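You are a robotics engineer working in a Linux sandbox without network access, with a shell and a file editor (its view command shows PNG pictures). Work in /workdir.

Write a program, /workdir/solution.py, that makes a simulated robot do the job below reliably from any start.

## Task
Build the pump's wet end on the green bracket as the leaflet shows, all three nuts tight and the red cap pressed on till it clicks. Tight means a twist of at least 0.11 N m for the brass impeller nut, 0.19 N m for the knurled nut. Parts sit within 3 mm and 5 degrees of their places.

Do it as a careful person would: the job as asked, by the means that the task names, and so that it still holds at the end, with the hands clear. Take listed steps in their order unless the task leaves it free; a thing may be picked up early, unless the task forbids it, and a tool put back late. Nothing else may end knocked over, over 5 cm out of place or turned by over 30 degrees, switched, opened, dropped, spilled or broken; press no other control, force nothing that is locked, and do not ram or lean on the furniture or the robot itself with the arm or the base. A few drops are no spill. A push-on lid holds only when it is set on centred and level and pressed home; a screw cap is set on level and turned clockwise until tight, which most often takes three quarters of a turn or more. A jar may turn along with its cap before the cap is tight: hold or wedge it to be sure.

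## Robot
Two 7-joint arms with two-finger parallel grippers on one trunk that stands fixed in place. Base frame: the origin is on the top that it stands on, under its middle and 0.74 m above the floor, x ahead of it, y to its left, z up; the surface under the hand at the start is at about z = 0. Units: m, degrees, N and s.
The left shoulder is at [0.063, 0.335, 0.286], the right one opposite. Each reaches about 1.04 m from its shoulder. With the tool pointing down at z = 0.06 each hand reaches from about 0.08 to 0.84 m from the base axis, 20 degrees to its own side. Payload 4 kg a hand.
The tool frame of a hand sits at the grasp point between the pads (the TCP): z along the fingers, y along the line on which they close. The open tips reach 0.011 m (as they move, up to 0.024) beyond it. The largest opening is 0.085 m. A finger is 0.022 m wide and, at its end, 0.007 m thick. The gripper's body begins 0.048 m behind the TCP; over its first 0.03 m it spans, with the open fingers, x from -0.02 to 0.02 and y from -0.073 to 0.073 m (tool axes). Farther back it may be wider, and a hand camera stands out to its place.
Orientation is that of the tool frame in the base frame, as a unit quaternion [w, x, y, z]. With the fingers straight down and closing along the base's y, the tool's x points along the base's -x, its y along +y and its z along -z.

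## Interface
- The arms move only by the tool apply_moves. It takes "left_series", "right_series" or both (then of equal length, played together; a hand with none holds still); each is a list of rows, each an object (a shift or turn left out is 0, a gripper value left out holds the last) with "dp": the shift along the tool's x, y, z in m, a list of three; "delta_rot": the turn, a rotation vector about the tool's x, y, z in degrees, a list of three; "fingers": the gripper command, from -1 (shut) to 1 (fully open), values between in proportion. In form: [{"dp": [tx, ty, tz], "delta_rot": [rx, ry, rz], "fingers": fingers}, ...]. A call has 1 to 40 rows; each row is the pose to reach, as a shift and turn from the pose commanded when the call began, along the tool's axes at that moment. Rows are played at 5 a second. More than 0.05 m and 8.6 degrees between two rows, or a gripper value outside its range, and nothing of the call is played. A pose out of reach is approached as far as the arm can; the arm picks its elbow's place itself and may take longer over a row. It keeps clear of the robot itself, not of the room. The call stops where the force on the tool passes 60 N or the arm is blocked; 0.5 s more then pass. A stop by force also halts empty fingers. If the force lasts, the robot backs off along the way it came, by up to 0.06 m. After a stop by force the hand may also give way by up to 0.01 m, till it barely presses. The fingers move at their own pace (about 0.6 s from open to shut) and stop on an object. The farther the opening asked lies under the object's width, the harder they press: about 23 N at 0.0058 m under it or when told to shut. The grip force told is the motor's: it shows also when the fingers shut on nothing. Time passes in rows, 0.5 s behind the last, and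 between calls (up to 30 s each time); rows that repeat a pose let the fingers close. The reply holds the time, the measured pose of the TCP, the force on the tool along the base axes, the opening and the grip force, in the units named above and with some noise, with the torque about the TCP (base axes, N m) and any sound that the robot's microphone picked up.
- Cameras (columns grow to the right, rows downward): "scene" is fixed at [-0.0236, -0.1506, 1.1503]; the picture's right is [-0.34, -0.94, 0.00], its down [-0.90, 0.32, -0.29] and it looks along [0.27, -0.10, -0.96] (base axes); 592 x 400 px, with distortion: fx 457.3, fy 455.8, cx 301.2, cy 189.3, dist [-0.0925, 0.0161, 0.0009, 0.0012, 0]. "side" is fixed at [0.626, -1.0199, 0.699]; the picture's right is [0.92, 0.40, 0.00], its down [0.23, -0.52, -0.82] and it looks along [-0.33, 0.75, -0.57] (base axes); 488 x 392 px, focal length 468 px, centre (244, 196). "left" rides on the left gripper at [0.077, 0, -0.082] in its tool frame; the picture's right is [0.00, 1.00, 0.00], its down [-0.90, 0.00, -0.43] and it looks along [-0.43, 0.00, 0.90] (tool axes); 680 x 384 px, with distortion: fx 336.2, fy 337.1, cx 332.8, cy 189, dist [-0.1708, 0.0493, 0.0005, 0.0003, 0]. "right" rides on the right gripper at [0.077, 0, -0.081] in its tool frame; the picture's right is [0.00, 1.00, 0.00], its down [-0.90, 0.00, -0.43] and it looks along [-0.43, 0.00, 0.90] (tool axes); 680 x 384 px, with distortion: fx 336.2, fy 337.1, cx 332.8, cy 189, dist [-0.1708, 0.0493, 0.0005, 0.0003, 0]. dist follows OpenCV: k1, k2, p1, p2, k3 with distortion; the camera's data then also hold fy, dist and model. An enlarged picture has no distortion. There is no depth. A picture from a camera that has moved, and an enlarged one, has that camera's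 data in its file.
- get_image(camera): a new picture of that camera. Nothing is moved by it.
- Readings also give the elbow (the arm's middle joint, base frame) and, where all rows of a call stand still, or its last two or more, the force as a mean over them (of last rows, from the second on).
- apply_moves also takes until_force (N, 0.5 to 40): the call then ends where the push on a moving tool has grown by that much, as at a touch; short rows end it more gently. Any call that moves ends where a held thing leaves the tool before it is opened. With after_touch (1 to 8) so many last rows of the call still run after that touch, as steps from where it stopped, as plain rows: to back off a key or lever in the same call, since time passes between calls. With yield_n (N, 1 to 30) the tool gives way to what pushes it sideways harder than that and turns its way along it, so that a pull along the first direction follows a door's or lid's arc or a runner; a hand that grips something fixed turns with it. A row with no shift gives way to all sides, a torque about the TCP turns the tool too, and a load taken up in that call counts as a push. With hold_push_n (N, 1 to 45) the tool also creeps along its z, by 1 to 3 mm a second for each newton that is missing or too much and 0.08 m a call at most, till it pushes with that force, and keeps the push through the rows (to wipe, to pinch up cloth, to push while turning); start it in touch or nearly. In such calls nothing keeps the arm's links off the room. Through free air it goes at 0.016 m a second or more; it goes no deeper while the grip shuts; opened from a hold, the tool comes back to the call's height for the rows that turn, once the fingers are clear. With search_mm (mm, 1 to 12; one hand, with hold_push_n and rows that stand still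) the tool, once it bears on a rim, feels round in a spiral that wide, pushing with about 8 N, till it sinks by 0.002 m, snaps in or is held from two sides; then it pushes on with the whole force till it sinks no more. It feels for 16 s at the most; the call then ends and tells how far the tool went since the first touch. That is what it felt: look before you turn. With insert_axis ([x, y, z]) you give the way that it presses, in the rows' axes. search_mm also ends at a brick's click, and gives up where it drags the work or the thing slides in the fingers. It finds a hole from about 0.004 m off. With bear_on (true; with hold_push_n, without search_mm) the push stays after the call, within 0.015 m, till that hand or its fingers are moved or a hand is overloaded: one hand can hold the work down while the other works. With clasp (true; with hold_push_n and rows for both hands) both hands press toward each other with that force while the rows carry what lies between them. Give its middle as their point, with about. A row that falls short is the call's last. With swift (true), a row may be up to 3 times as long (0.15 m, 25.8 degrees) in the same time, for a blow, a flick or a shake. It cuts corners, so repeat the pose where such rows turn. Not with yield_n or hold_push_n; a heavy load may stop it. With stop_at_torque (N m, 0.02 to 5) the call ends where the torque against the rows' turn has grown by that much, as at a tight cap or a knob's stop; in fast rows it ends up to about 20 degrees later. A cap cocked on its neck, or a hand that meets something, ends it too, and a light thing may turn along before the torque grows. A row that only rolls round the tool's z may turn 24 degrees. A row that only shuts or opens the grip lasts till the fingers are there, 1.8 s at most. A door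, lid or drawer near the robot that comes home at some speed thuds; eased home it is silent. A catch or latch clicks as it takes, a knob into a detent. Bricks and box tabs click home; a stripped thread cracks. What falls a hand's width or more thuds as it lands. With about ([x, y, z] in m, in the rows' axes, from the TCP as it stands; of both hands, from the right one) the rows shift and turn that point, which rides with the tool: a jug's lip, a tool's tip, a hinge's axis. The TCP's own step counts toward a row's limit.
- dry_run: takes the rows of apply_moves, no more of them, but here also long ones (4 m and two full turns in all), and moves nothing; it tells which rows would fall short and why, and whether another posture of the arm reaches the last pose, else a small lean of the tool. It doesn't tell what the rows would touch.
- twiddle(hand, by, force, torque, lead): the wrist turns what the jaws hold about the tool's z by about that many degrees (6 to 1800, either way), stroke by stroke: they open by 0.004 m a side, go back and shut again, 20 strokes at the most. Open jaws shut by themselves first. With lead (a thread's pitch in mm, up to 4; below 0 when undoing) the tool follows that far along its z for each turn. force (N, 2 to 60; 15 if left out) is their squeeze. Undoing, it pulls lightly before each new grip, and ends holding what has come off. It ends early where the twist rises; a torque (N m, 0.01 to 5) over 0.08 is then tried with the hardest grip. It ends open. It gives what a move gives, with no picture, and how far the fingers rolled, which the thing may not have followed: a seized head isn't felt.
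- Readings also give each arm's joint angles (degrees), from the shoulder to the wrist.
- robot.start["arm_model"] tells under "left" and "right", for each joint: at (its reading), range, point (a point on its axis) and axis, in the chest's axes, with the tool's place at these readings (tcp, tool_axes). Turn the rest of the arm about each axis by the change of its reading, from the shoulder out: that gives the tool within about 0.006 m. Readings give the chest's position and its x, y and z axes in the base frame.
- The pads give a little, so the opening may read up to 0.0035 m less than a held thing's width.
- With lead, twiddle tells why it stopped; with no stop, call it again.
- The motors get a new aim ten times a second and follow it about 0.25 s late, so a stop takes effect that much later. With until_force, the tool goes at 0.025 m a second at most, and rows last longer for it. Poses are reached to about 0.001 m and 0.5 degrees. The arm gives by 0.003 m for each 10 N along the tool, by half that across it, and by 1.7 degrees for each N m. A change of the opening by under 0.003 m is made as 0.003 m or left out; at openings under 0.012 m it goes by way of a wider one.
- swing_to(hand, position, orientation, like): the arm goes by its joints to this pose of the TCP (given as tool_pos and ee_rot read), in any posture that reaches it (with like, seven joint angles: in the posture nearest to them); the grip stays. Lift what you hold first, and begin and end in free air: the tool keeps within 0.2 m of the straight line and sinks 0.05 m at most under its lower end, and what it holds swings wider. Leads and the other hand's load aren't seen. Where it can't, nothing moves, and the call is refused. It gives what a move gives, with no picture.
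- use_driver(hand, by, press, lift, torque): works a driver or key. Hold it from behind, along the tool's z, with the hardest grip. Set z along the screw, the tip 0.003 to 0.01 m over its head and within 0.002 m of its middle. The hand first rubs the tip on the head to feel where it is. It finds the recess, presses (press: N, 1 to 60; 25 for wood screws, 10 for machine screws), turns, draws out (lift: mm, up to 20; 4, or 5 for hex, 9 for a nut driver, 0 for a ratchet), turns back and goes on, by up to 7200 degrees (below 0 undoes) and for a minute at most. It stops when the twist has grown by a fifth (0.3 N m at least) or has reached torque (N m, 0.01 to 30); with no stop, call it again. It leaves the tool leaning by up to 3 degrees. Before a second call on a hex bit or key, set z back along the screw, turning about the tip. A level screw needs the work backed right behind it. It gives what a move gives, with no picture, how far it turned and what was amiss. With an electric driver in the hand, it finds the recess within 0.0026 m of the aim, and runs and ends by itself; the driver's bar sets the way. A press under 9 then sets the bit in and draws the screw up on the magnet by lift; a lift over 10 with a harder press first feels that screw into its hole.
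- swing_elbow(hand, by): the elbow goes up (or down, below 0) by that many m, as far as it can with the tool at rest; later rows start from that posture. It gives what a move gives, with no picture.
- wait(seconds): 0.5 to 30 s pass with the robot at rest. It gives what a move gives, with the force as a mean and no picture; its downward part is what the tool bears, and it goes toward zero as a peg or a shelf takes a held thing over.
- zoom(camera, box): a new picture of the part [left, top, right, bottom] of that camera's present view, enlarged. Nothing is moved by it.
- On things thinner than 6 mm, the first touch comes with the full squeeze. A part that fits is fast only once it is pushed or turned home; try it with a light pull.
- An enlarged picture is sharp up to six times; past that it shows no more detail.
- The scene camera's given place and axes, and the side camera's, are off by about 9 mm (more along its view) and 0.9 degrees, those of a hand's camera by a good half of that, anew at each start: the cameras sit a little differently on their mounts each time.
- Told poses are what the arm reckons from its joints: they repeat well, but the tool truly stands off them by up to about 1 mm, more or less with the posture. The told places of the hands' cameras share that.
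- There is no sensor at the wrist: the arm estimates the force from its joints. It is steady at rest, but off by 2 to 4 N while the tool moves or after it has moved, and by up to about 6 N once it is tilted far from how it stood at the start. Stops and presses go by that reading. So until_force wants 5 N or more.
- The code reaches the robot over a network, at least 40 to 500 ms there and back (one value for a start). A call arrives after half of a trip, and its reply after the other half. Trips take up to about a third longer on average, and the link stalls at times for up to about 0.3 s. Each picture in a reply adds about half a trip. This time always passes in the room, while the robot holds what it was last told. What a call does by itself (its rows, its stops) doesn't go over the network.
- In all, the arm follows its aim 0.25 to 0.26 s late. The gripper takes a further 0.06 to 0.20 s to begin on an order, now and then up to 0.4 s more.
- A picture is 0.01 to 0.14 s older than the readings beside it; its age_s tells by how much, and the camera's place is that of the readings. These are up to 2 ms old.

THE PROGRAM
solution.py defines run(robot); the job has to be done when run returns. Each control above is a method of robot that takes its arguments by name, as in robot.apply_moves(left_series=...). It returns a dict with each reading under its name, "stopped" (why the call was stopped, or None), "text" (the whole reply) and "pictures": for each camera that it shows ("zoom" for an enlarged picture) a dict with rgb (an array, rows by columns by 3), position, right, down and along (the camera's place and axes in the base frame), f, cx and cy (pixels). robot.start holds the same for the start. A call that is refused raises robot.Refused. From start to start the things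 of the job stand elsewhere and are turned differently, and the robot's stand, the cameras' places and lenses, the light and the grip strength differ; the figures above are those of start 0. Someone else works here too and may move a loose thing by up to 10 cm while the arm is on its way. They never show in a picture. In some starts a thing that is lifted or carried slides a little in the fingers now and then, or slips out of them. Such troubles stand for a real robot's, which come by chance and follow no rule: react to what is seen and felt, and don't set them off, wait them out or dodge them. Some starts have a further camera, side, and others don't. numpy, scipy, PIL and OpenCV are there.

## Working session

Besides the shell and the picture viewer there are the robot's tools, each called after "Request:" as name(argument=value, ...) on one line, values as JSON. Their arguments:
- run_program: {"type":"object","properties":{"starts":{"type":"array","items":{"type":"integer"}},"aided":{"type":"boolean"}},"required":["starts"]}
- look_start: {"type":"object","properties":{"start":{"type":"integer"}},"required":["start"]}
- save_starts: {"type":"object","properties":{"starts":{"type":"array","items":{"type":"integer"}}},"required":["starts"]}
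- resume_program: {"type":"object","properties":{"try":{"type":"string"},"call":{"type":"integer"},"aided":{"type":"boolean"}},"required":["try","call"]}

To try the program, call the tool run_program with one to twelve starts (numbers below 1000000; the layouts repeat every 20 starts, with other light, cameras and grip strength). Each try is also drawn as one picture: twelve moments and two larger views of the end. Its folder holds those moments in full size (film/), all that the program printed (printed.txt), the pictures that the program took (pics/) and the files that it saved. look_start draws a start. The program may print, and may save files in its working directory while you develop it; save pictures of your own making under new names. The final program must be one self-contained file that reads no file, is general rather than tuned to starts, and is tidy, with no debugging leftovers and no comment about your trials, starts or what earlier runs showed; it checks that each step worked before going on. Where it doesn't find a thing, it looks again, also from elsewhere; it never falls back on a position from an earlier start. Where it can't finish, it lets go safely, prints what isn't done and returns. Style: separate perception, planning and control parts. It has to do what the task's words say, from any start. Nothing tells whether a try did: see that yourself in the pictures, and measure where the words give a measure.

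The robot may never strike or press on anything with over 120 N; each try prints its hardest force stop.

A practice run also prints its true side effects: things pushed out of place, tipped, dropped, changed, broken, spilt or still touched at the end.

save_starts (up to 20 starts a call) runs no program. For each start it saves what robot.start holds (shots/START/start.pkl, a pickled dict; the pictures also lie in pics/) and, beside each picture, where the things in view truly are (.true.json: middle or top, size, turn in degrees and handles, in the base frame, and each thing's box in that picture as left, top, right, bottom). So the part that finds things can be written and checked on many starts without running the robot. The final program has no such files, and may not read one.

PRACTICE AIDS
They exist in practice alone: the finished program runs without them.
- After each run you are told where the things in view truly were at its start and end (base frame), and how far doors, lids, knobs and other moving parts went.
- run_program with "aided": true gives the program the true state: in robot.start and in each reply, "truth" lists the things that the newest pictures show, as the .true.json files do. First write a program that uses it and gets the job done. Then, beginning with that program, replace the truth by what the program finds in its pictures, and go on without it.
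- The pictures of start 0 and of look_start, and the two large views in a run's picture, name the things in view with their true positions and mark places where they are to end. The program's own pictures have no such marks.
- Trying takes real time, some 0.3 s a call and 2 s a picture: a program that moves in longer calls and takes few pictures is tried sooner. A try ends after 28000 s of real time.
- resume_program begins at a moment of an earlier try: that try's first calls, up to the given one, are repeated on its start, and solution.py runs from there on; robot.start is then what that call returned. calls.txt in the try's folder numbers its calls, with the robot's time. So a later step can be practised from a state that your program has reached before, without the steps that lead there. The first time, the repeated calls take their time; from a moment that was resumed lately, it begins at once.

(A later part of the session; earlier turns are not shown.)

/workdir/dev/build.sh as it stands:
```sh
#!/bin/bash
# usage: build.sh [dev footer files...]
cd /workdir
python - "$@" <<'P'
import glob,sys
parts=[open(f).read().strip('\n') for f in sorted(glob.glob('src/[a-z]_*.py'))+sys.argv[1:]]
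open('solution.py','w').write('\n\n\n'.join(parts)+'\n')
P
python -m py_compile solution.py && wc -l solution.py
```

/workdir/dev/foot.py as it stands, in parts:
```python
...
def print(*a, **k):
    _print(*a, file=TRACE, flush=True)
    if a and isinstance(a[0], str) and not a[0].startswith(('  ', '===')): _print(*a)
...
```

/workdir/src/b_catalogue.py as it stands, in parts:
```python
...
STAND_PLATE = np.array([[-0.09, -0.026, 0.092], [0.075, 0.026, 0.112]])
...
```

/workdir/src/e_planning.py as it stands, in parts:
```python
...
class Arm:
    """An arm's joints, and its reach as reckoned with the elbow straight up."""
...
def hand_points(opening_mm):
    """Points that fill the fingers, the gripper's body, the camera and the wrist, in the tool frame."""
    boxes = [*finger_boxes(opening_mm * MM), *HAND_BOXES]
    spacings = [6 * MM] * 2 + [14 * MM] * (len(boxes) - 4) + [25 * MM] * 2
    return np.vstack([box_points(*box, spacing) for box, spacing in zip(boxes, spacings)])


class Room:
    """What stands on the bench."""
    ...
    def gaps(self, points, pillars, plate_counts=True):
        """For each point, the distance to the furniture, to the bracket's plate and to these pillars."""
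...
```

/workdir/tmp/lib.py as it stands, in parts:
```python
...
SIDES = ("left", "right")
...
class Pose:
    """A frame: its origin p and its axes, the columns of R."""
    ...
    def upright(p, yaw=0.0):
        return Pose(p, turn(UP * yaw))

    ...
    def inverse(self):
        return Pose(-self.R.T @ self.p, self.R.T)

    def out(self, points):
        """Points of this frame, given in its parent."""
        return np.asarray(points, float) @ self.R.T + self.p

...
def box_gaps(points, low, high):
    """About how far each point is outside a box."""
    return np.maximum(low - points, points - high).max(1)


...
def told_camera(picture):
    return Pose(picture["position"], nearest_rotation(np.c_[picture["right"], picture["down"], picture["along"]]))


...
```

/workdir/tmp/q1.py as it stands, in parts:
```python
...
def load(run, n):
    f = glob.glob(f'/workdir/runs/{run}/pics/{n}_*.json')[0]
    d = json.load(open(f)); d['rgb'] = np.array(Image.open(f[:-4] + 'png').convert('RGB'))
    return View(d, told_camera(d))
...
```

```bash
cd /workdir && dev/build.sh dev/dbg.py dev/foot.py && cat tmp/res.py tmp/drop.py
```

```text
2735 solution.py
RESUME='/workdir/runs/059_start225/state9.pkl'
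# dev only: practise the recovery by letting go of chosen parts on the way
DROPS = dict(globals().get('DROPS') or {})
_line_up = Fitter.line_up
_rng = np.random.default_rng(int(time.time()))
def line_up(self, hand, step):
    i = STEPS.index(step)
    if i in DROPS:
        share = DROPS.pop(i); seat = hand.bracket @ step.seat
        goal = tool_over(hand.held, seat.at_height(step.entry + 0.015), plan_fitting_yaw(hand.arm, hand.held, seat, hand.bracket))
        route = plan_route(hand.arm, self.room, hand.aim, goal, hand.body, True)
        n = min(len(route) - 1, int(len(route) * share))
        while n > 0 and length(rotvec_of(hand.aim.R.T @ route[n].R)) > 160 or n > 36: n -= 1
        poses = route[:n + 3]
        rows = hand.rows(poses)
        for row in rows[hand.side + '_series'][n:]: row['fingers'] = float(min(1, 2 * (hand.grip + .004) / WIDEST - 1))
        hand.link.call('apply_moves', **rows); hand.aim = hand.pose; hand.held = None; hand.opening = hand.width
        _print('DROPPED', step.kind.name, (hand.pose.p * 1e3).round(), 'from bracket', round(length((hand.pose.p - hand.bracket.p)[:2]) * 1e3))
        raise Trouble('it left the fingers')
    return _line_up(self, hand, step)
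Fitter.line_up = line_up
```

Request:
run_program(starts=[416,411], aided=true)

```text
start 416: the program ran to its end; ended at 1494 s after 562 calls; force stops 0; side effects: none; picture: runs/068_start416/film.png
truly, at the start (base frame, m): ceramic seal ring middle [0.329, 0.395, 0.005], turned -162.0 degrees; spring seal middle [0.194, 0.347, 0.008], turned 66.0 degrees; steel seal chamber middle [0.164, 0.417, 0.014], turned -71.0 degrees; impeller middle [0.451, 0.15, 0.011], turned 0.0 degrees; impeller middle [0.452, 0.3, 0.011], turned 114.0 degrees; impeller middle [0.252, 0.256, 0.011], turned -71.0 degrees; diffuser ring middle [0.189, -0.262, 0.013], turned 65.0 degrees; diffuser ring middle [0.378, -0.228, 0.013], turned 118.0 degrees; inlet cover middle [0.182, 0.068, 0.027], turned -27.0 degrees; brass impeller nut middle [0.431, 0.22, 0.008], turned 57.0 degrees; knurled nut middle [0.442, 0.037, 0.009], turned -34.0 degrees; knurled nut middle [0.289, -0.141, 0.009], turned -138.0 degrees; red dust cap middle [0.476, -0.129, 0.008], turned -169.0 degrees; leaflet middle [0.629, 0.135, 0.133], turned -91.0 degrees
truly, at the end (base frame, m): ceramic seal ring middle [0.32, 0.1, 0.038], turned 101.0 degrees; spring seal middle [0.32, 0.1, 0.051], turned -47.0 degrees; steel seal chamber middle [0.321, 0.099, 0.048], turned -108.0 degrees; impeller middle [0.32, 0.1, 0.07], turned 28.0 degrees; impeller middle [0.32, 0.1, 0.092], turned -33.0 degrees; impeller middle [0.32, 0.1, 0.114], turned -91.0 degrees; diffuser ring middle [0.32, 0.1, 0.093], turned -15.0 degrees; diffuser ring middle [0.32, 0.1, 0.071], turned 98.0 degrees; inlet cover middle [0.32, 0.101, 0.129], turned -91.0 degrees; brass impeller nut middle [0.32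, 0.1, 0.133], turned 129.0 degrees; knurled nut middle [0.32, 0.152, 0.126], turned -91.0 degrees; knurled nut middle [0.32, 0.048, 0.127], turned 144.0 degrees; red dust cap middle [0.32, 0.101, 0.152], turned 176.0 degrees
Trouble with the spring seal: the spring seal left the fingers.
Trouble with the seal chamber: the seal chamber left the fingers.
The wet end is built.
real 716 cpu 55

start 411: the program ran to its end; ended at 1456 s after 714 calls; force stops 0; side effects: none; picture: runs/068_start411/film.png
truly, at the start (base frame, m): ceramic seal ring middle [0.077, 0.157, 0.005], turned 49.0 degrees; spring seal middle [0.172, 0.232, 0.008], turned 122.0 degrees; steel seal chamber middle [-0.065, 0.231, 0.014], turned 109.0 degrees; impeller middle [0.341, 0.022, 0.011], turned 159.0 degrees; impeller middle [0.315, 0.108, 0.011], turned -57.0 degrees; impeller middle [0.033, -0.107, 0.011], turned -72.0 degrees; diffuser ring middle [0.176, -0.09, 0.013], turned -151.0 degrees; diffuser ring middle [0.372, -0.386, 0.013], turned -152.0 degrees; inlet cover middle [0.414, -0.144, 0.027], turned -66.0 degrees; brass impeller nut middle [0.085, 0.107, 0.008], turned 101.0 degrees; knurled nut middle [0.287, -0.252, 0.009], turned -106.0 degrees; knurled nut middle [0.574, -0.069, 0.009], turned 130.0 degrees; red dust cap middle [0.57, -0.318, 0.008], turned 59.0 degrees; leaflet middle [0.462, 0.216, 0.133], turned -47.0 degrees
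truly, at the end (base frame, m): ceramic seal ring middle [0.226, 0.014, 0.038], turned -137.0 degrees; spring seal middle [0.226, 0.014, 0.051], turned 135.0 degrees; steel seal chamber middle [0.226, 0.014, 0.048], turned 139.0 degrees; impeller middle [0.226, 0.014, 0.092], turned -166.0 degrees; impeller middle [0.226, 0.014, 0.07], turned -106.0 degrees; impeller middle [0.226, 0.015, 0.114], turned -106.0 degrees; diffuser ring middle [0.226, 0.014, 0.071], turned -71.0 degrees; diffuser ring middle [0.226, 0.014, 0.093], turned 2.0 degrees; inlet cover middle [0.226, 0.015, 0.129], turned -46.0 degrees; brass impeller nut middle [0.226, 0.014, 0.134], turned 131.0 degrees; knurled nut middle [0.263, -0.023, 0.127], turned 121.0 degrees; knurled nut middle [0.189, 0.051, 0.126], turned 79.0 degrees; red dust cap middle [0.226, 0.015, 0.152], turned 125.0 degrees; leaflet middle [0.462, 0.216, 0.133], turned -47.0 degrees
Trouble with the diffuser ring: it is no longer as it was.
Trouble with the diffuser ring: it is no longer as it was.
Trouble with the diffuser ring: the diffuser ring left the fingers.
The wet end is built.
real 804 cpu 145
```

```bash
cd /workdir && cat > tmp/q7.py <<'P'
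exec(open('/workdir/tmp/q1.py').read().split("if __name__")[0])
import pickle
run = '067_start411'
st = pickle.load(open('/workdir/shots/11/start.pkl', 'rb'))
arms = [Arm(st, s) for s in SIDES]; room = Room(arms)
room.leaflet = Pose.upright([0.462, 0.216, 0], -47); room.bracket = Pose.upright([5, 5, 0], 0)
room.cartons = {1: 9, -1: 9}
p = st['pictures']['left']; w, x, y, z = st['left_ee_rot']
mount = Pose(st['left_tool_pos'], Rotation.from_quat([x, y, z, w]).as_matrix()).inverse() @ told_camera(p)
for f in sorted(glob.glob(f'/workdir/runs/{run}/pics/*.json'), key=lambda f: int(f.split('/')[-1].split('_')[0])):
    d = json.load(open(f)); cam = told_camera(d)
    if cam.p[2] > 0.6: continue
    tool = cam @ mount.inverse()
    g = room.gaps(tool.out(hand_points(40)), np.array([[9, 9, .1, .1]]))
    pts = tool.out(hand_points(40)); g = g[box_gaps(pts, *STAND_PLATE) > 0.1]
    if len(g) and g.min() < 0.03: print(f.split('/')[-1], (tool.p * 1e3).round(), round(tool.yaw), round(180 - tool.tilt), round(g.min() * 1e3, 1))
P
python tmp/q7.py
```

```text
867_zoom.json [312. 222.  85.] 48 12 26.7
868_left.json [312. 222.  85.] 48 12 26.7
871_zoom.json [311. 222.  49.] 48 12 9.1
874_zoom.json [310. 222.  32.] 47 12 0.8
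```

View /workdir/runs/067_start411/film.png

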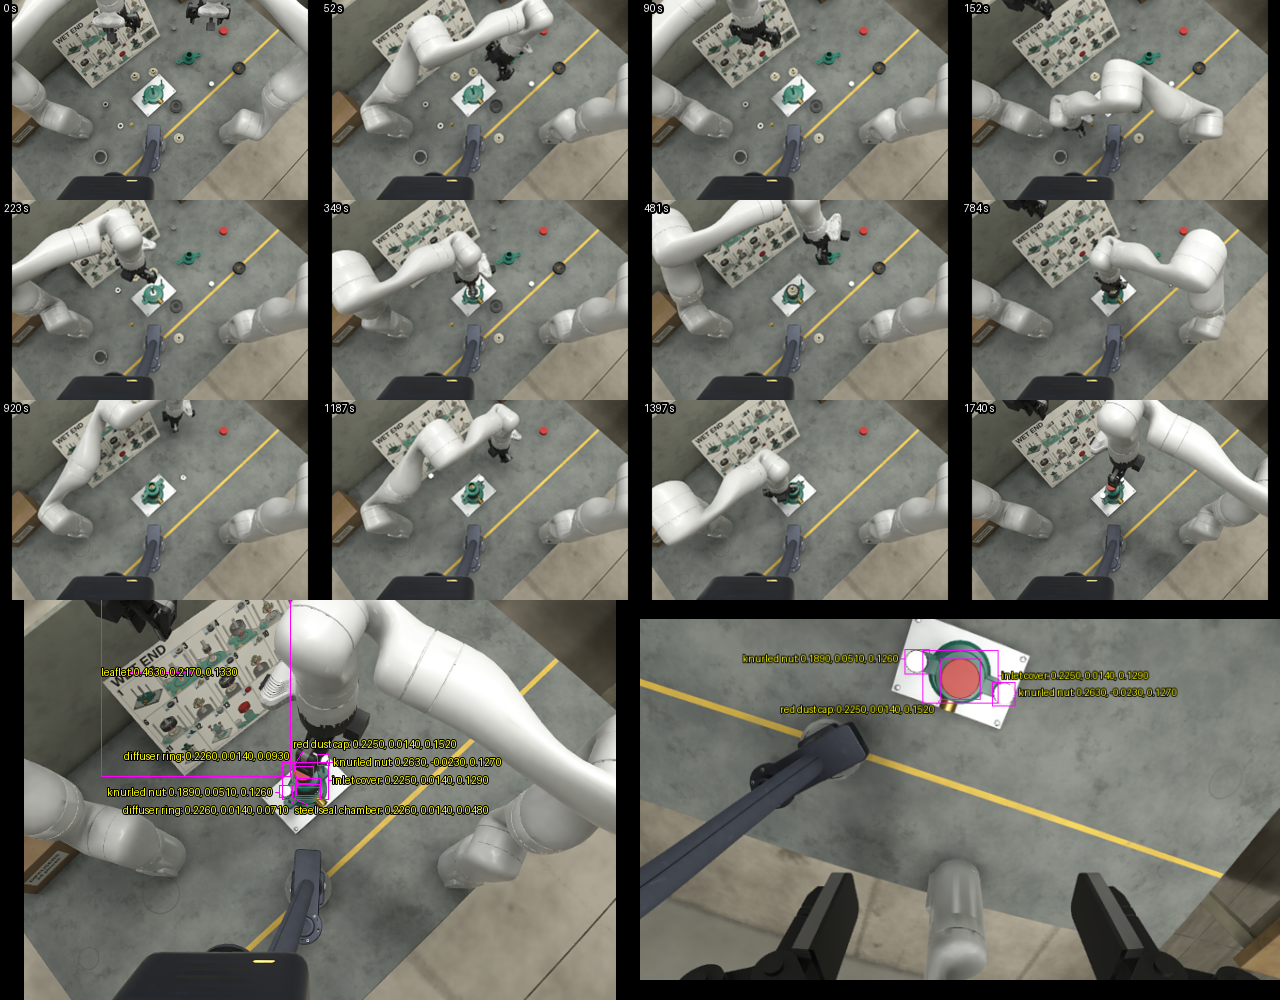

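```bash
cd /workdir && ls && ls src dev && wc -l src/*.py && cat dev/build.sh
```

```text
__pycache__
dev
pics
runs
shots
solution.py
src
start0
tmp
dev:
base.py
build.sh
cal1.py
cal2.py
cal2b.py
cal3.py
cal4.py
cal5.py
cal6.py
cam.py
dbg.py
e1.py
ed.py
edge.py
foot.py
gather.py
off.py
ov.py
p1.py
p2.py
p3.py
p4.py
p5.py
p5run.py
probe.py
r1.py
r2.py
r3.py
r4.py
s1.py
t1.py
t2.py
t3.py
t4.py
tr.sh
truth.py
v1.py
w1.py
w2.py
w3.py

src:
a_geometry.py
b_catalogue.py
c_vision.py
d_finding.py
e_planning.py
f_hands.py
g_crew.py
h_job.py
   212 src/a_geometry.py
   278 src/b_catalogue.py
   204 src/c_vision.py
   343 src/d_finding.py
   547 src/e_planning.py
   263 src/f_hands.py
   277 src/g_crew.py
   459 src/h_job.py
  2583 total
#!/bin/bash
# usage: build.sh [dev footer files...]
cd /workdir
python - "$@" <<'P'
import glob,sys
parts=[open(f).read().strip('\n') for f in sorted(glob.glob('src/[a-z]_*.py'))+sys.argv[1:]]
open('solution.py','w').write('\n\n\n'.join(parts)+'\n')
P
python -m py_compile solution.py && wc -l solution.py
```

```bash
cd /workdir && dev/build.sh && cp solution.py tmp/solution_final3.py && awk 'length>120' solution.py | wc -l && (python -m pyflakes solution.py 2>&1 | head); grep -n "open(\|pickle\|truth\|debug\|DROPS\|start[0-9]" solution.py | head -20; sed -n 1,500p solution.py
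```

```text
2589 solution.py
0
python3.13: No module named pyflakes
"""Builds the pump's wet end on the green bracket, in the order that the leaflet gives.

The file has five parts: geometry, the catalogue of parts, perception, planning and control.
Lengths are in metres and angles in degrees, unless a name or a comment says otherwise.
"""
from contextlib import suppress
from dataclasses import dataclass, replace
from functools import lru_cache, partial
from itertools import chain, combinations, islice, product, takewhile

import cv2
import numpy as np
from scipy.optimize import least_squares
from scipy.spatial.distance import cdist
from scipy.spatial.transform import Rotation

MM = 0.001
UP = np.array([0.0, 0.0, 1.0])
SIDES = ("left", "right")


# ======================================================================================
# Geometry
# ======================================================================================

def wrap(angle, period=360.0):
    """The equivalent angle that is nearest to zero."""
    return (angle + period / 2) % period - period / 2


def heading(vector):
    return float(np.degrees(np.arctan2(vector[1], vector[0])))


def direction(angle):
    return np.array([np.cos(np.radians(angle)), np.sin(np.radians(angle)), 0.0])


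def turn(rotvec):
    """The matrix of a rotation vector in degrees."""
    return cv2.Rodrigues(np.radians(np.asarray(rotvec, float)))[0]


def rotvec_of(matrix):
    return Rotation.from_matrix(matrix).as_rotvec(degrees=True)


def nearest_rotation(matrix):
    u, _, vt = np.linalg.svd(np.asarray(matrix, float))
    return u @ vt


def length(vector):
    return float(np.linalg.norm(vector))


class Pose:
    """A frame: its origin p and its axes, the columns of R."""

    def __init__(self, p=(0.0, 0.0, 0.0), R=np.eye(3)):
        self.p, self.R = np.array(p, float), np.array(R, float)

    @staticmethod
    def upright(p, yaw=0.0):
        return Pose(p, turn(UP * yaw))

    @staticmethod
    def tool(p, yaw, lean=0.0):
        """A tool that points down, its camera behind it as seen along yaw, leaning about its closing line."""
        return Pose(p, turn(UP * yaw) @ turn([0, 180 + lean, 0]))

    def __matmul__(self, other):
        return Pose(self.p + self.R @ other.p, self.R @ other.R)

    def inverse(self):
        return Pose(-self.R.T @ self.p, self.R.T)

    def out(self, points):
        """Points of this frame, given in its parent."""
        return np.asarray(points, float) @ self.R.T + self.p

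    def into(self, points):
        """Points of the parent, given in this frame."""
        return (np.asarray(points, float) - self.p) @ self.R

    def shifted(self, by):
        return Pose(self.p + by, self.R)

    def at_height(self, z):
        return Pose([self.p[0], self.p[1], z], self.R)

    def nudged(self, step):
        """Moved by three shifts (mm) and three turns (degrees) along its own axes."""
        return self @ Pose(np.asarray(step[:3]) * MM, turn(step[3:6]))

    @property
    def yaw(self):
        return heading(self.R[:, 1]) - 90.0

    @property
    def tilt(self):
        return float(np.degrees(np.arccos(np.clip(self.R[2, 2], -1, 1))))


def box_points(low, high, spacing=np.inf):
    """A grid of points that fills a box; only its corners if no spacing is given."""
    axes = [np.linspace(a, b, max(2, int(np.ceil(abs(b - a) / spacing)) + 1)) for a, b in zip(low, high)]
    return np.stack(np.meshgrid(*axes), -1).reshape(-1, 3)


def box_gaps(points, low, high):
    """About how far each point is outside a box."""
    return np.maximum(low - points, points - high).max(1)


def ring_points(radius, height, count=24):
    return np.array([direction(360 * i / count) * radius + UP * height for i in range(count)])


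class Shape:
    """The edges that a thing shows to a camera and the upright tubes that make its body (given in mm)."""

    def __init__(self):
        self.points, self.tangents = np.zeros((0, 3)), np.zeros((0, 3))
        self.flanks, self.tubes = [], []

    def _add(self, points, tangents):
        self.points = np.vstack([self.points, points * MM])
        self.tangents = np.vstack([self.tangents, tangents])
        return self

    def arc(self, r, z, start, end, at=(0, 0)):
        count = int(np.clip(r * 4, 24, 72) * (end - start) / 360)
        a = np.radians(start + (np.arange(count) + 0.5) * (end - start) / count)
        return self._add(np.c_[at[0] + r * np.cos(a), at[1] + r * np.sin(a), np.full(count, z)],
                         np.c_[-np.sin(a), np.cos(a), np.zeros(count)])

    def circle(self, r, z, at=(0, 0)):
        return self.arc(r, z, 0, 360, at)

    def line(self, a, b, count):
        a, b = np.array(a, float), np.array(b, float)
        share = (np.arange(count)[:, None] + 1) / (count + 1)
        return self._add(a + share * (b - a), np.tile((b - a) / length(b - a), (count, 1)))

    def hexagon(self, across_flats, z, count=6):
        """A regular hexagon with a corner on the x axis."""
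        corners = [direction(60 * i) * across_flats / np.sqrt(3) + UP * z for i in range(7)]
        for a, b in zip(corners, corners[1:]):
            self.line(a, b, count)
        return self

    def flank(self, r, z0, z1, count, at=(0, 0)):
        """The two outlines of an upright cylinder."""
        self.flanks.append((np.array(at) * MM, r * MM, np.linspace(z0, z1, count) * MM))
        return self

    def drum(self, r, z0, z1):
        return self.circle(r, z0).circle(r, z1).flank(r, z0 + 1, z1 - 1, int(z1 - z0))

    def tube(self, inner, outer, z0, z1, at=(0, 0)):
        self.tubes.append(np.array([*at, inner, outer, z0, z1]) * MM)
        return self

    def among(self, others):
        """The same edges, hidden also by other shapes, each given with its upright pose in this one's frame."""
        shape = Shape()
        shape.points, shape.tangents, shape.flanks = self.points, self.tangents, self.flanks
        shape.tubes = self.tubes + [np.r_[pose.out([*tube[:2], 0])[:2], tube[2:4], tube[4:] + pose.p[2]]
                                    for other, pose in others for tube in other.tubes]
        return shape

    def hides(self, points, eye, margin=0.3 * MM):
        """Whether the body stands between each point and the eye."""
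        ray = eye - points
        rise = np.where(np.abs(ray[:, 2]) < 1e-9, 1e-9, ray[:, 2])
        flat = ray[:, :2]
        hidden = np.zeros(len(points), bool)
        for x, y, inner, outer, z0, z1 in self.tubes:
            span = np.clip([(z0 + margin - points[:, 2]) / rise, (z1 - margin - points[:, 2]) / rise], 0, 1)
            first, last = span.min(0), span.max(0)
            start = points[:, :2] - [x, y]
            closest = np.clip(-(start * flat).sum(1) / ((flat ** 2).sum(1) + 1e-12), first, last)
            near, at_first, at_last = (np.linalg.norm(start + flat * share[:, None], axis=1)
                                       for share in (closest, first, last))
            in_wall = np.maximum(at_first, at_last) > inner + margin if inner else True
            hidden |= (last > first) & (near < outer - margin) & in_wall
        return hidden

    def edges_seen_from(self, eye):
        points, tangents = [self.points], [self.tangents]
        for at, r, heights in self.flanks:
            toward = eye[:2] - at
            spread = np.degrees(np.arccos(min(1.0, r / max(length(toward), 1e-9))))
            for angle in (heading(toward) - spread, heading(toward) + spread):
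                points.append(np.r_[at, 0] + direction(angle) * r + heights[:, None] * UP)
                tangents.append(np.tile(UP, (len(heights), 1)))
        points, tangents = np.vstack(points), np.vstack(tangents)
        seen = ~self.hides(points, eye)
        return points[seen], tangents[seen]


class TippedShape:
    """A shape that lies in an attitude of its own in an upright frame; an upright tube stands for its body."""

    def __init__(self, shape, attitude, radius, height):
        self.shape, self.attitude, self.points = shape, attitude, attitude.out(shape.points)
        self.tubes = [np.array([0, 0, 0, radius, 0, height])]

    def edges_seen_from(self, eye):
        points, tangents = self.shape.edges_seen_from(self.attitude.into(eye))
        return self.attitude.out(points), tangents @ self.attitude.R.T


# ======================================================================================
# Catalogue: the parts, the bracket and the gripper
# ======================================================================================

@dataclass(frozen=True, eq=False)
class Kind:
    """A kind of part. Its frame stands under its middle, at its foot."""
    name: str
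    shape: Shape
    rings: tuple         # (radius, height) of the circles that give it away from afar
    face: tuple          # (radius, height) of a ring on its top that shows its colour
    colour: str
    radius: float
    height: float
    grip_width: float
    grip_level: float    # how far above its foot the finger tips end
    period: float = 0.0  # the turn after which it fits again; 0 if it is round
    mark: Shape = None   # edges that tell it from what looks like it
    mark_worth: float = 0.25  # how much it adds to the score if the mark shows
    dark_foot: bool = False  # whether it stands on a ring of black rubber
    faint: bool = False  # whether it may hardly stand out from the bench
    flats: bool = False  # whether it is taken across the flats of a hexagon
    lean: float = 0.0    # how far a hand has to lean to bring it down past the tip of the shaft
    attitude: Pose = Pose()  # the pose of the part itself in this frame
    waist: float = 0.0   # the point of the part's own axis under which this frame stands

    @property
    def part(self):
        """The kind that it is when it stands upright."""
        return self

    @property
    def lies(self):
        """Whether it lies on its side."""
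        return 45 < self.attitude.tilt < 170

    @property
    def pillars(self):
        """Its body as upright cylinders: x, y, radius and top."""
        return [(x, y, outer, top) for x, y, _, outer, _, top in self.shape.tubes]

    @property
    def drums(self):
        """For each tube of its body, points round its two ends."""
        return [np.vstack([ring_points(outer, z, 12) for z in ends]) + [x, y, 0]
                for x, y, _, outer, *ends in self.shape.tubes]

    @property
    def hull(self):
        """Points all round its body."""
        return np.vstack(self.drums)


@dataclass(frozen=True, eq=False)
class TippedKind(Kind):
    """A part that has fallen over. Unless it is upside down, its top points along the frame's x."""
    part: Kind = None


def tipped(kind, tilts, waist, width, edges, mark=None, spin=0.0):
    """The part at rest at each of the tilts, showing these edges. It is taken at a waist of this width (both in mm)."""
    for tilt in tilts:
        R = turn([0, tilt, 0]) @ turn(UP * spin)
        hull = (kind.hull - UP * waist * MM) @ R.T
        raised, radius, height = -hull[:, 2].min(), np.linalg.norm(hull[:, :2], axis=1).max(), np.ptp(hull[:, 2])
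        attitude = Pose(UP * raised - R[:, 2] * waist * MM, R)
        shape, its_mark = (part and TippedShape(part.among([(kind.shape, Pose())]), attitude, radius, height)
                           for part in (edges, mark))
        lies = tilt < 180
        mark_worth = 0.06 if lies else kind.mark_worth if kind is DIFFUSER else 0.35
        grip_level = max(1.5 * MM, raised - 9 * MM)
        yield TippedKind(kind.name, shape, (), (), kind.colour, radius, height, width * MM, grip_level,
                         period=360 * lies, mark=its_mark, mark_worth=mark_worth,
                         faint=lies and kind in (CHAMBER, *NUTS), attitude=attitude, waist=waist * MM, part=kind)


def metres(*values):
    return tuple(np.array(values) * MM)


STUD_TOP = 130 * MM
SHAFT_TOP = 136 * MM
INLET_TOP = 156 * MM


def cover_shape():
    shape = Shape().circle(12.7, 54).circle(17, 53.4).circle(30, 13.5).tube(12.7, 17, 0, 54).tube(12.7, 30, 0, 13.5)
    for sign in (1, -1):
        ear = (52 * sign, 0)
        shape.circle(3.7, 16, ear).arc(11, 15.5, 90 - 90 * sign - 115, 90 - 90 * sign + 115, ear)
        shape.tube(3.7, 11, 6, 15.5, ear).tube(0, 9, 6, 14.5, (37 * sign, 0))
        for y in (9, -9):
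            shape.line((30 * sign, y, 14.5), (45 * sign, y, 14.5), 6)
    return shape.flank(17, 20, 50, 6)


def casing_flank(shoulder, top):
    """The wall of a casing and the spigot on it."""
    return Shape().drum(30, 0, shoulder).circle(26, 0).circle(25.3, top).circle(22.6, top)


def brass_nut_shape():
    shape = Shape().hexagon(16, 12).hexagon(16, 0).circle(7.4, 14).tube(0, 8, 0, 12).tube(0, 7.4, 12, 14)
    for i in range(6):
        corner = direction(60 * i) * 16 / np.sqrt(3)
        shape.line(corner, corner + UP * 12, 4)
    return shape


def brass_nut_flank():
    """The nut as it lies on a flat: the edges of its upper half, and its dome."""
    shape = Shape().circle(4, 0).tube(0, 8.6, 0, 12).arc(7, 14.3, 60, 240)
    corners = [direction(angle) * 16 / np.sqrt(3) for angle in (60, 120, 180, 240)]
    for a, b in zip(corners, corners[1:]):
        shape.line(a, b, 7).line(a + UP * 12, b + UP * 12, 7)
    for corner in corners:
        shape.line(corner, corner + UP * 12, 9)
    for side in (direction(60), direction(240)):
        shape.line(side * 7.6 + UP * 12, side * 7 + UP * 14.3, 3).line(side * 7 + UP * 14.3, side * 3.5 + UP * 16.5, 5)
    return shape.line(direction(60) * 3.5 + UP * 16.5, direction(240) * 3.5 + UP * 16.5, 5)


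def knurled_nut_shape():
    """The flat lands of its 24 teeth, on the top face, under the chamfer and at the lower end."""
    shape = Shape().tube(0, 11.6, 5, 17).tube(0, 12.3, 5, 16).tube(0, 7.8, 0, 5)
    for r, z in ((11.6, 17), (12.45, 16), (12.45, 5)):
        for tooth in range(0, 360, 15):
            shape.line(direction(tooth - 3.75) * r + UP * z, direction(tooth + 3.75) * r + UP * z, 2)
    return shape


def knurled_nut_flank():
    """The nut from its side, where the grooves between its teeth show best."""
    shape = Shape().drum(12.3, 5.5, 16.5).drum(7.9, 0, 5).circle(3.3, 0)
    for tooth in range(0, 360, 12):
        shape.line(direction(tooth) * 12.3 + UP * 5, direction(tooth) * 12.3 + UP * 17, 7)
    return shape


def bracket_shape():
    """The bracket on its plate. Its x axis runs through the studs, and the brass outlet points along its -y."""
    shape = Shape().circle(39.3, 33.8).circle(46.3, 12.4).circle(23, 36).circle(3, 136).circle(4, 134.3)
    shape.tube(0, 39.3, 12, 33.8).tube(0, 46.3, 9, 12.4).tube(0, 5.5, 34, 124).tube(0, 4, 124, 134.3)
    corners = [(89.3, 59.3, 9.4), (-89.3, 59.3, 9.4), (-89.3, -59.3, 9.4), (89.3, -59.3, 9.4)]
    for a, b in zip(corners, corners[1:] + corners[:1]):
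        shape.line(a, b, 30)
    for stud in ((52, 0), (-52, 0)):
        shape.flank(3, 45, 126, 16, stud).circle(1.9, 130, stud).tube(0, 3, 30, 129, stud).tube(0, 12, 20, 32, stud)
    return shape.flank(4, 126, 134, 5).tube(0, 13, 10, 34, (0, -48))


BRACKET = Kind("bracket", bracket_shape(), metres((39.3, 33.8), (24, 35)), metres(32, 34), "green", 108 * MM, SHAFT_TOP,
               0, 0, 360)
CERAMIC = Kind("ceramic seal ring",
               Shape().circle(6.5, 8.9).circle(13, 8.7).circle(13, 5).circle(13.1, 0).tube(6.4, 13, 0, 8.9),
               metres((6.5, 8.9), (13, 8.7)), metres(9.8, 9), "plain", 13 * MM, 9 * MM, 26 * MM, 1.5 * MM,
               mark=Shape().circle(6.5, 8.9), dark_foot=True)
SPRING = Kind("spring seal",
              Shape().circle(6.3, 16.5).circle(12, 16.4).circle(11.9, 0).tube(6.3, 11.9, 0, 16.5),
              metres((6.3, 16.5), (12, 16.4)), metres(9.3, 16.5), "plain", 12 * MM, 16.5 * MM, 24 * MM, 2 * MM,
              mark=Shape().circle(6.3, 16.5), dark_foot=True)
CHAMBER = Kind("seal chamber",
               Shape().circle(22.6, 26.8).circle(30, 23.7).circle(30, 0).circle(26, 24).flank(30, 3, 21, 5)
               .tube(26, 30, 0, 23.7).tube(22.6, 25.5, 17.5, 26.8),
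               metres((22.6, 26.8), (30, 23.7)), metres(28, 24), "plain", 30 * MM, 27 * MM, 60 * MM, 7 * MM, lean=20)
IMPELLER = Kind("impeller",
                Shape().circle(9.5, 21.7).circle(21.9, 2).hexagon(10.6, 22).tube(5.3, 9.5, 0, 22).tube(5.3, 21.9, 0, 2),
                metres((9.5, 21.7), (21.9, 2)), metres(7.8, 22), "plain", 22 * MM, 22 * MM, 18 * MM, 11.5 * MM, 60,
                mark=Shape().circle(9.5, 21.7).flank(9.5, 12, 20, 8), flats=True)
DIFFUSER = Kind("diffuser ring",
                Shape().circle(22.6, 24.7).circle(30, 21.9).circle(30, 0).circle(26, 22).circle(11.7, 15.9)
                .flank(30, 3, 19, 5).tube(26, 30, 0, 21.9).tube(22.6, 25.5, 12.5, 24.7),
                metres((30, 21.9), (11.7, 15.9)), metres(28, 22), "plain", 30 * MM, 25 * MM, 60 * MM, 14 * MM,
                mark=Shape().circle(11.7, 15.9).tube(22.6, 25, 0, 24.7))
BRASS_NUT = Kind("brass nut", brass_nut_shape(),
                 metres((7.4, 14), (8.6, 10)), metres(4.5, 15.5), "brass", 9.2 * MM, 16.5 * MM, 16 * MM, 2 * MM, 60,
                 flats=True)
COVER = Kind("inlet cover", cover_shape(),
             metres((12.7, 54), (30, 13.5)), metres(15, 54), "green", 63 * MM, 54 * MM, 34 * MM, 30 * MM, 180)
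KNURLED_NUT = Kind("knurled nut", knurled_nut_shape(),
                   metres((11.8, 16.5), (12.2, 5)), metres(7, 17), "plain", 12.5 * MM, 17 * MM, 24.8 * MM, 4.5 * MM, 15,
                   faint=True)
CAP = Kind("red cap",
           Shape().circle(20.2, 14.3).circle(20.3, 0).flank(20.3, 2, 12, 4).tube(0, 20.2, 0, 14.3),
           metres((20.2, 14.3),), metres(12, 15), "red", 20.5 * MM, 15 * MM, 40.5 * MM, 3 * MM)

PARTS = (CERAMIC, SPRING, CHAMBER, IMPELLER, DIFFUSER, BRASS_NUT, COVER, KNURLED_NUT, CAP)
NUTS = (BRASS_NUT, KNURLED_NUT)
CASINGS = (CHAMBER, DIFFUSER, COVER)  # these are not guided by the shaft, but drop over a low spigot
TIPPED = (*tipped(CERAMIC, (92, 180), 4.5, 26, Shape().drum(13, 0, 8.7).circle(13, 5).circle(6.5, 8.9).circle(6.6, 0)),
          *tipped(SPRING, (90, 180), 8, 24,
                  Shape().drum(11.9, 0, 16.4).circle(11.9, 4).circle(6.3, 16.5).circle(6.3, 0)),
          *tipped(CHAMBER, (90, 180), 12, 60, casing_flank(23.7, 26.8).circle(22.6, 17.5)),
          *tipped(DIFFUSER, (90,), 11, 60,
                  casing_flank(21.9, 24.7).circle(11.7, 15.9).circle(12.9, 12.5).tube(12, 26, 12.5, 15.9)),
          *tipped(DIFFUSER, (180,), 11, 60,
                  Shape().drum(30, 0, 21.9).circle(26, 0).circle(12.9, 12.5), Shape().circle(12.9, 12.5)),
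          *tipped(IMPELLER, (90, 133, 180), 2, 44,
                  Shape().circle(21.9, 0).circle(5.7, 0).circle(9.5, 21.7).flank(9.5, 10, 21, 10)),
          *tipped(BRASS_NUT, (90,), 6, 18, brass_nut_flank(), spin=30),
          *tipped(COVER, (108,), 40, 34, cover_shape().circle(30, 0).circle(25.5, 0), spin=90),
          *tipped(KNURLED_NUT, (48, 90), 10.5, 24.8, knurled_nut_flank(), Shape().drum(7.9, 0, 5)),
          *tipped(KNURLED_NUT, (180,), 10.5, 24.8,
                  Shape().circle(12, 5).circle(7.8, 0).circle(3.3, 0), Shape().circle(7.8, 0).circle(3.3, 0)),
          *tipped(CAP, (90, 180), 7.5, 40.5, Shape().drum(20.3, 0, 14.5).circle(17.4, 0), Shape().circle(17.4, 0)))


@dataclass(frozen=True, eq=False)
class Step:
    """A step of the leaflet: a part, and its seat in the bracket's frame."""
    kind: Kind
    seat: Pose
    entry: float = SHAFT_TOP  # the height of the tip that the part goes over
    pitch: float = 0.0        # of a nut's thread, in mm
    torque: float = 0.0       # the twist from which a nut counts as tight, in N m
    lead_in: float = 0.0      # how far at least a nut drops over the tip before its thread takes


def seat_at(x, z, yaw=0.0):
    return Pose.upright([x * MM, 0, z * MM], yaw)


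STEPS = (Step(CERAMIC, seat_at(0, 34)),
         Step(SPRING, seat_at(0, 43)),
         Step(CHAMBER, seat_at(0, 34)),
         Step(IMPELLER, seat_at(0, 59.5, 30)),
         Step(DIFFUSER, seat_at(0, 58)),
         Step(IMPELLER, seat_at(0, 81.5, 30)),
         Step(DIFFUSER, seat_at(0, 80)),
         Step(IMPELLER, seat_at(0, 103.5, 30)),
         Step(BRASS_NUT, seat_at(0, 125), pitch=1.25, torque=0.11, lead_in=2.2 * MM),
         Step(COVER, seat_at(0, 102)),
         Step(KNURLED_NUT, seat_at(52, 118), STUD_TOP, pitch=1.0, torque=0.19, lead_in=4.2 * MM),
         Step(KNURLED_NUT, seat_at(-52, 118), STUD_TOP, pitch=1.0, torque=0.19, lead_in=4.2 * MM),
         Step(CAP, seat_at(0, 144), INLET_TOP))
COVER_NUTS = [step for step in STEPS if step.kind is KNURLED_NUT]

# The leaflet's frame stands under its middle, with x along its foot and y toward its back.
LEAFLET_SIZE = np.array([0.42, 0.193, 0.265])
LEAFLET_FOOT = np.array([0, -LEAFLET_SIZE[1] / 2, 0])
LEAFLET_RISE = np.array([0, 0.153, LEAFLET_SIZE[2]])  # from its foot to its top edge
# The wall rises right behind the leaflet, and cartons may line it on both sides, from this corner on.
CARTON_CORNER = np.array([0.37, -0.09, 0.125])
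PLATE_TOP = 10 * MM
PLATE = np.array([[-0.09, -0.06, -PLATE_TOP], [0.09, 0.06, PLATE_TOP]])  # the bracket's, in its frame
PLATE_RIMS = [np.where(np.arange(3) == axis, end, PLATE) for end in PLATE for axis in (0, 1)]

# The robot's own foot, flange and slanting post, as upright cylinders (x, y, radius, top), and the plate over the foot.
ROBOT_STAND = ((0, 0, 0.048, 0.11), (-0.09, 0, 0.04, 0.11),
               *((0.02 - 0.27 * top, 0, 0.028, top) for top in (0.18, 0.28, 0.38, 0.48, 0.6)))
STAND_PLATE = np.array([[-0.09, -0.026, 0.092], [0.075, 0.026, 0.112]])
FINGER_WIDTH = 22 * MM
WIDEST = 85 * MM
PALM_BEHIND_TCP = 48 * MM
HAND_BOXES = (((-0.02, -0.073, -0.078), (0.02, 0.073, -PALM_BEHIND_TCP)),  # the gripper's knuckles
              ((-0.038, -0.045, -0.15), (0.038, 0.045, -0.078)),           # its body
              ((0.038, -0.03, -0.125), (0.115, 0.03, -0.065)),             # the camera
              ((0.038, -0.055, -0.2), (0.1, 0.055, -0.125)),               # the housing over it
              ((-0.04, -0.04, -0.35), (0.04, 0.04, -0.15)))                # the wrist


def tip_reach(opening):
    """How far the finger tips stand beyond the TCP; they swing back as they open."""
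    openings, reaches = metres(0, 12, 26, 42, 60, 72, 85), metres(24.2, 24.2, 23.7, 22.2, 18.9, 15.7, 11.2)
    return float(np.interp(opening, openings, reaches))


def finger_boxes(opening):
    """The pads and their links, as boxes (low corner, high corner) in the tool frame."""
    tip, half, boxes = tip_reach(opening), opening / 2, []
    for x, y0, y1, z0, z1 in ((FINGER_WIDTH / 2, half, half + 8 * MM, tip - 38 * MM, tip),
                              (8 * MM, half + 8 * MM, half + 14 * MM, tip - 38 * MM, tip - 6 * MM),
                              (14 * MM, half, half + 22 * MM, tip - 52 * MM, tip - 32 * MM),
                              (19 * MM, half, max(half + 30 * MM, 62 * MM), -PALM_BEHIND_TCP, tip - 44 * MM)):
        boxes += [((-x, sign * y0, z0), (x, sign * y1, z1)) for sign in (1, -1)]
    return boxes


# ======================================================================================
# Perception: pictures, and fitting shapes to their edges
# ======================================================================================

class Lens:
    """Maps points in a camera's frame to pixels."""

    def __init__(self, picture):
```

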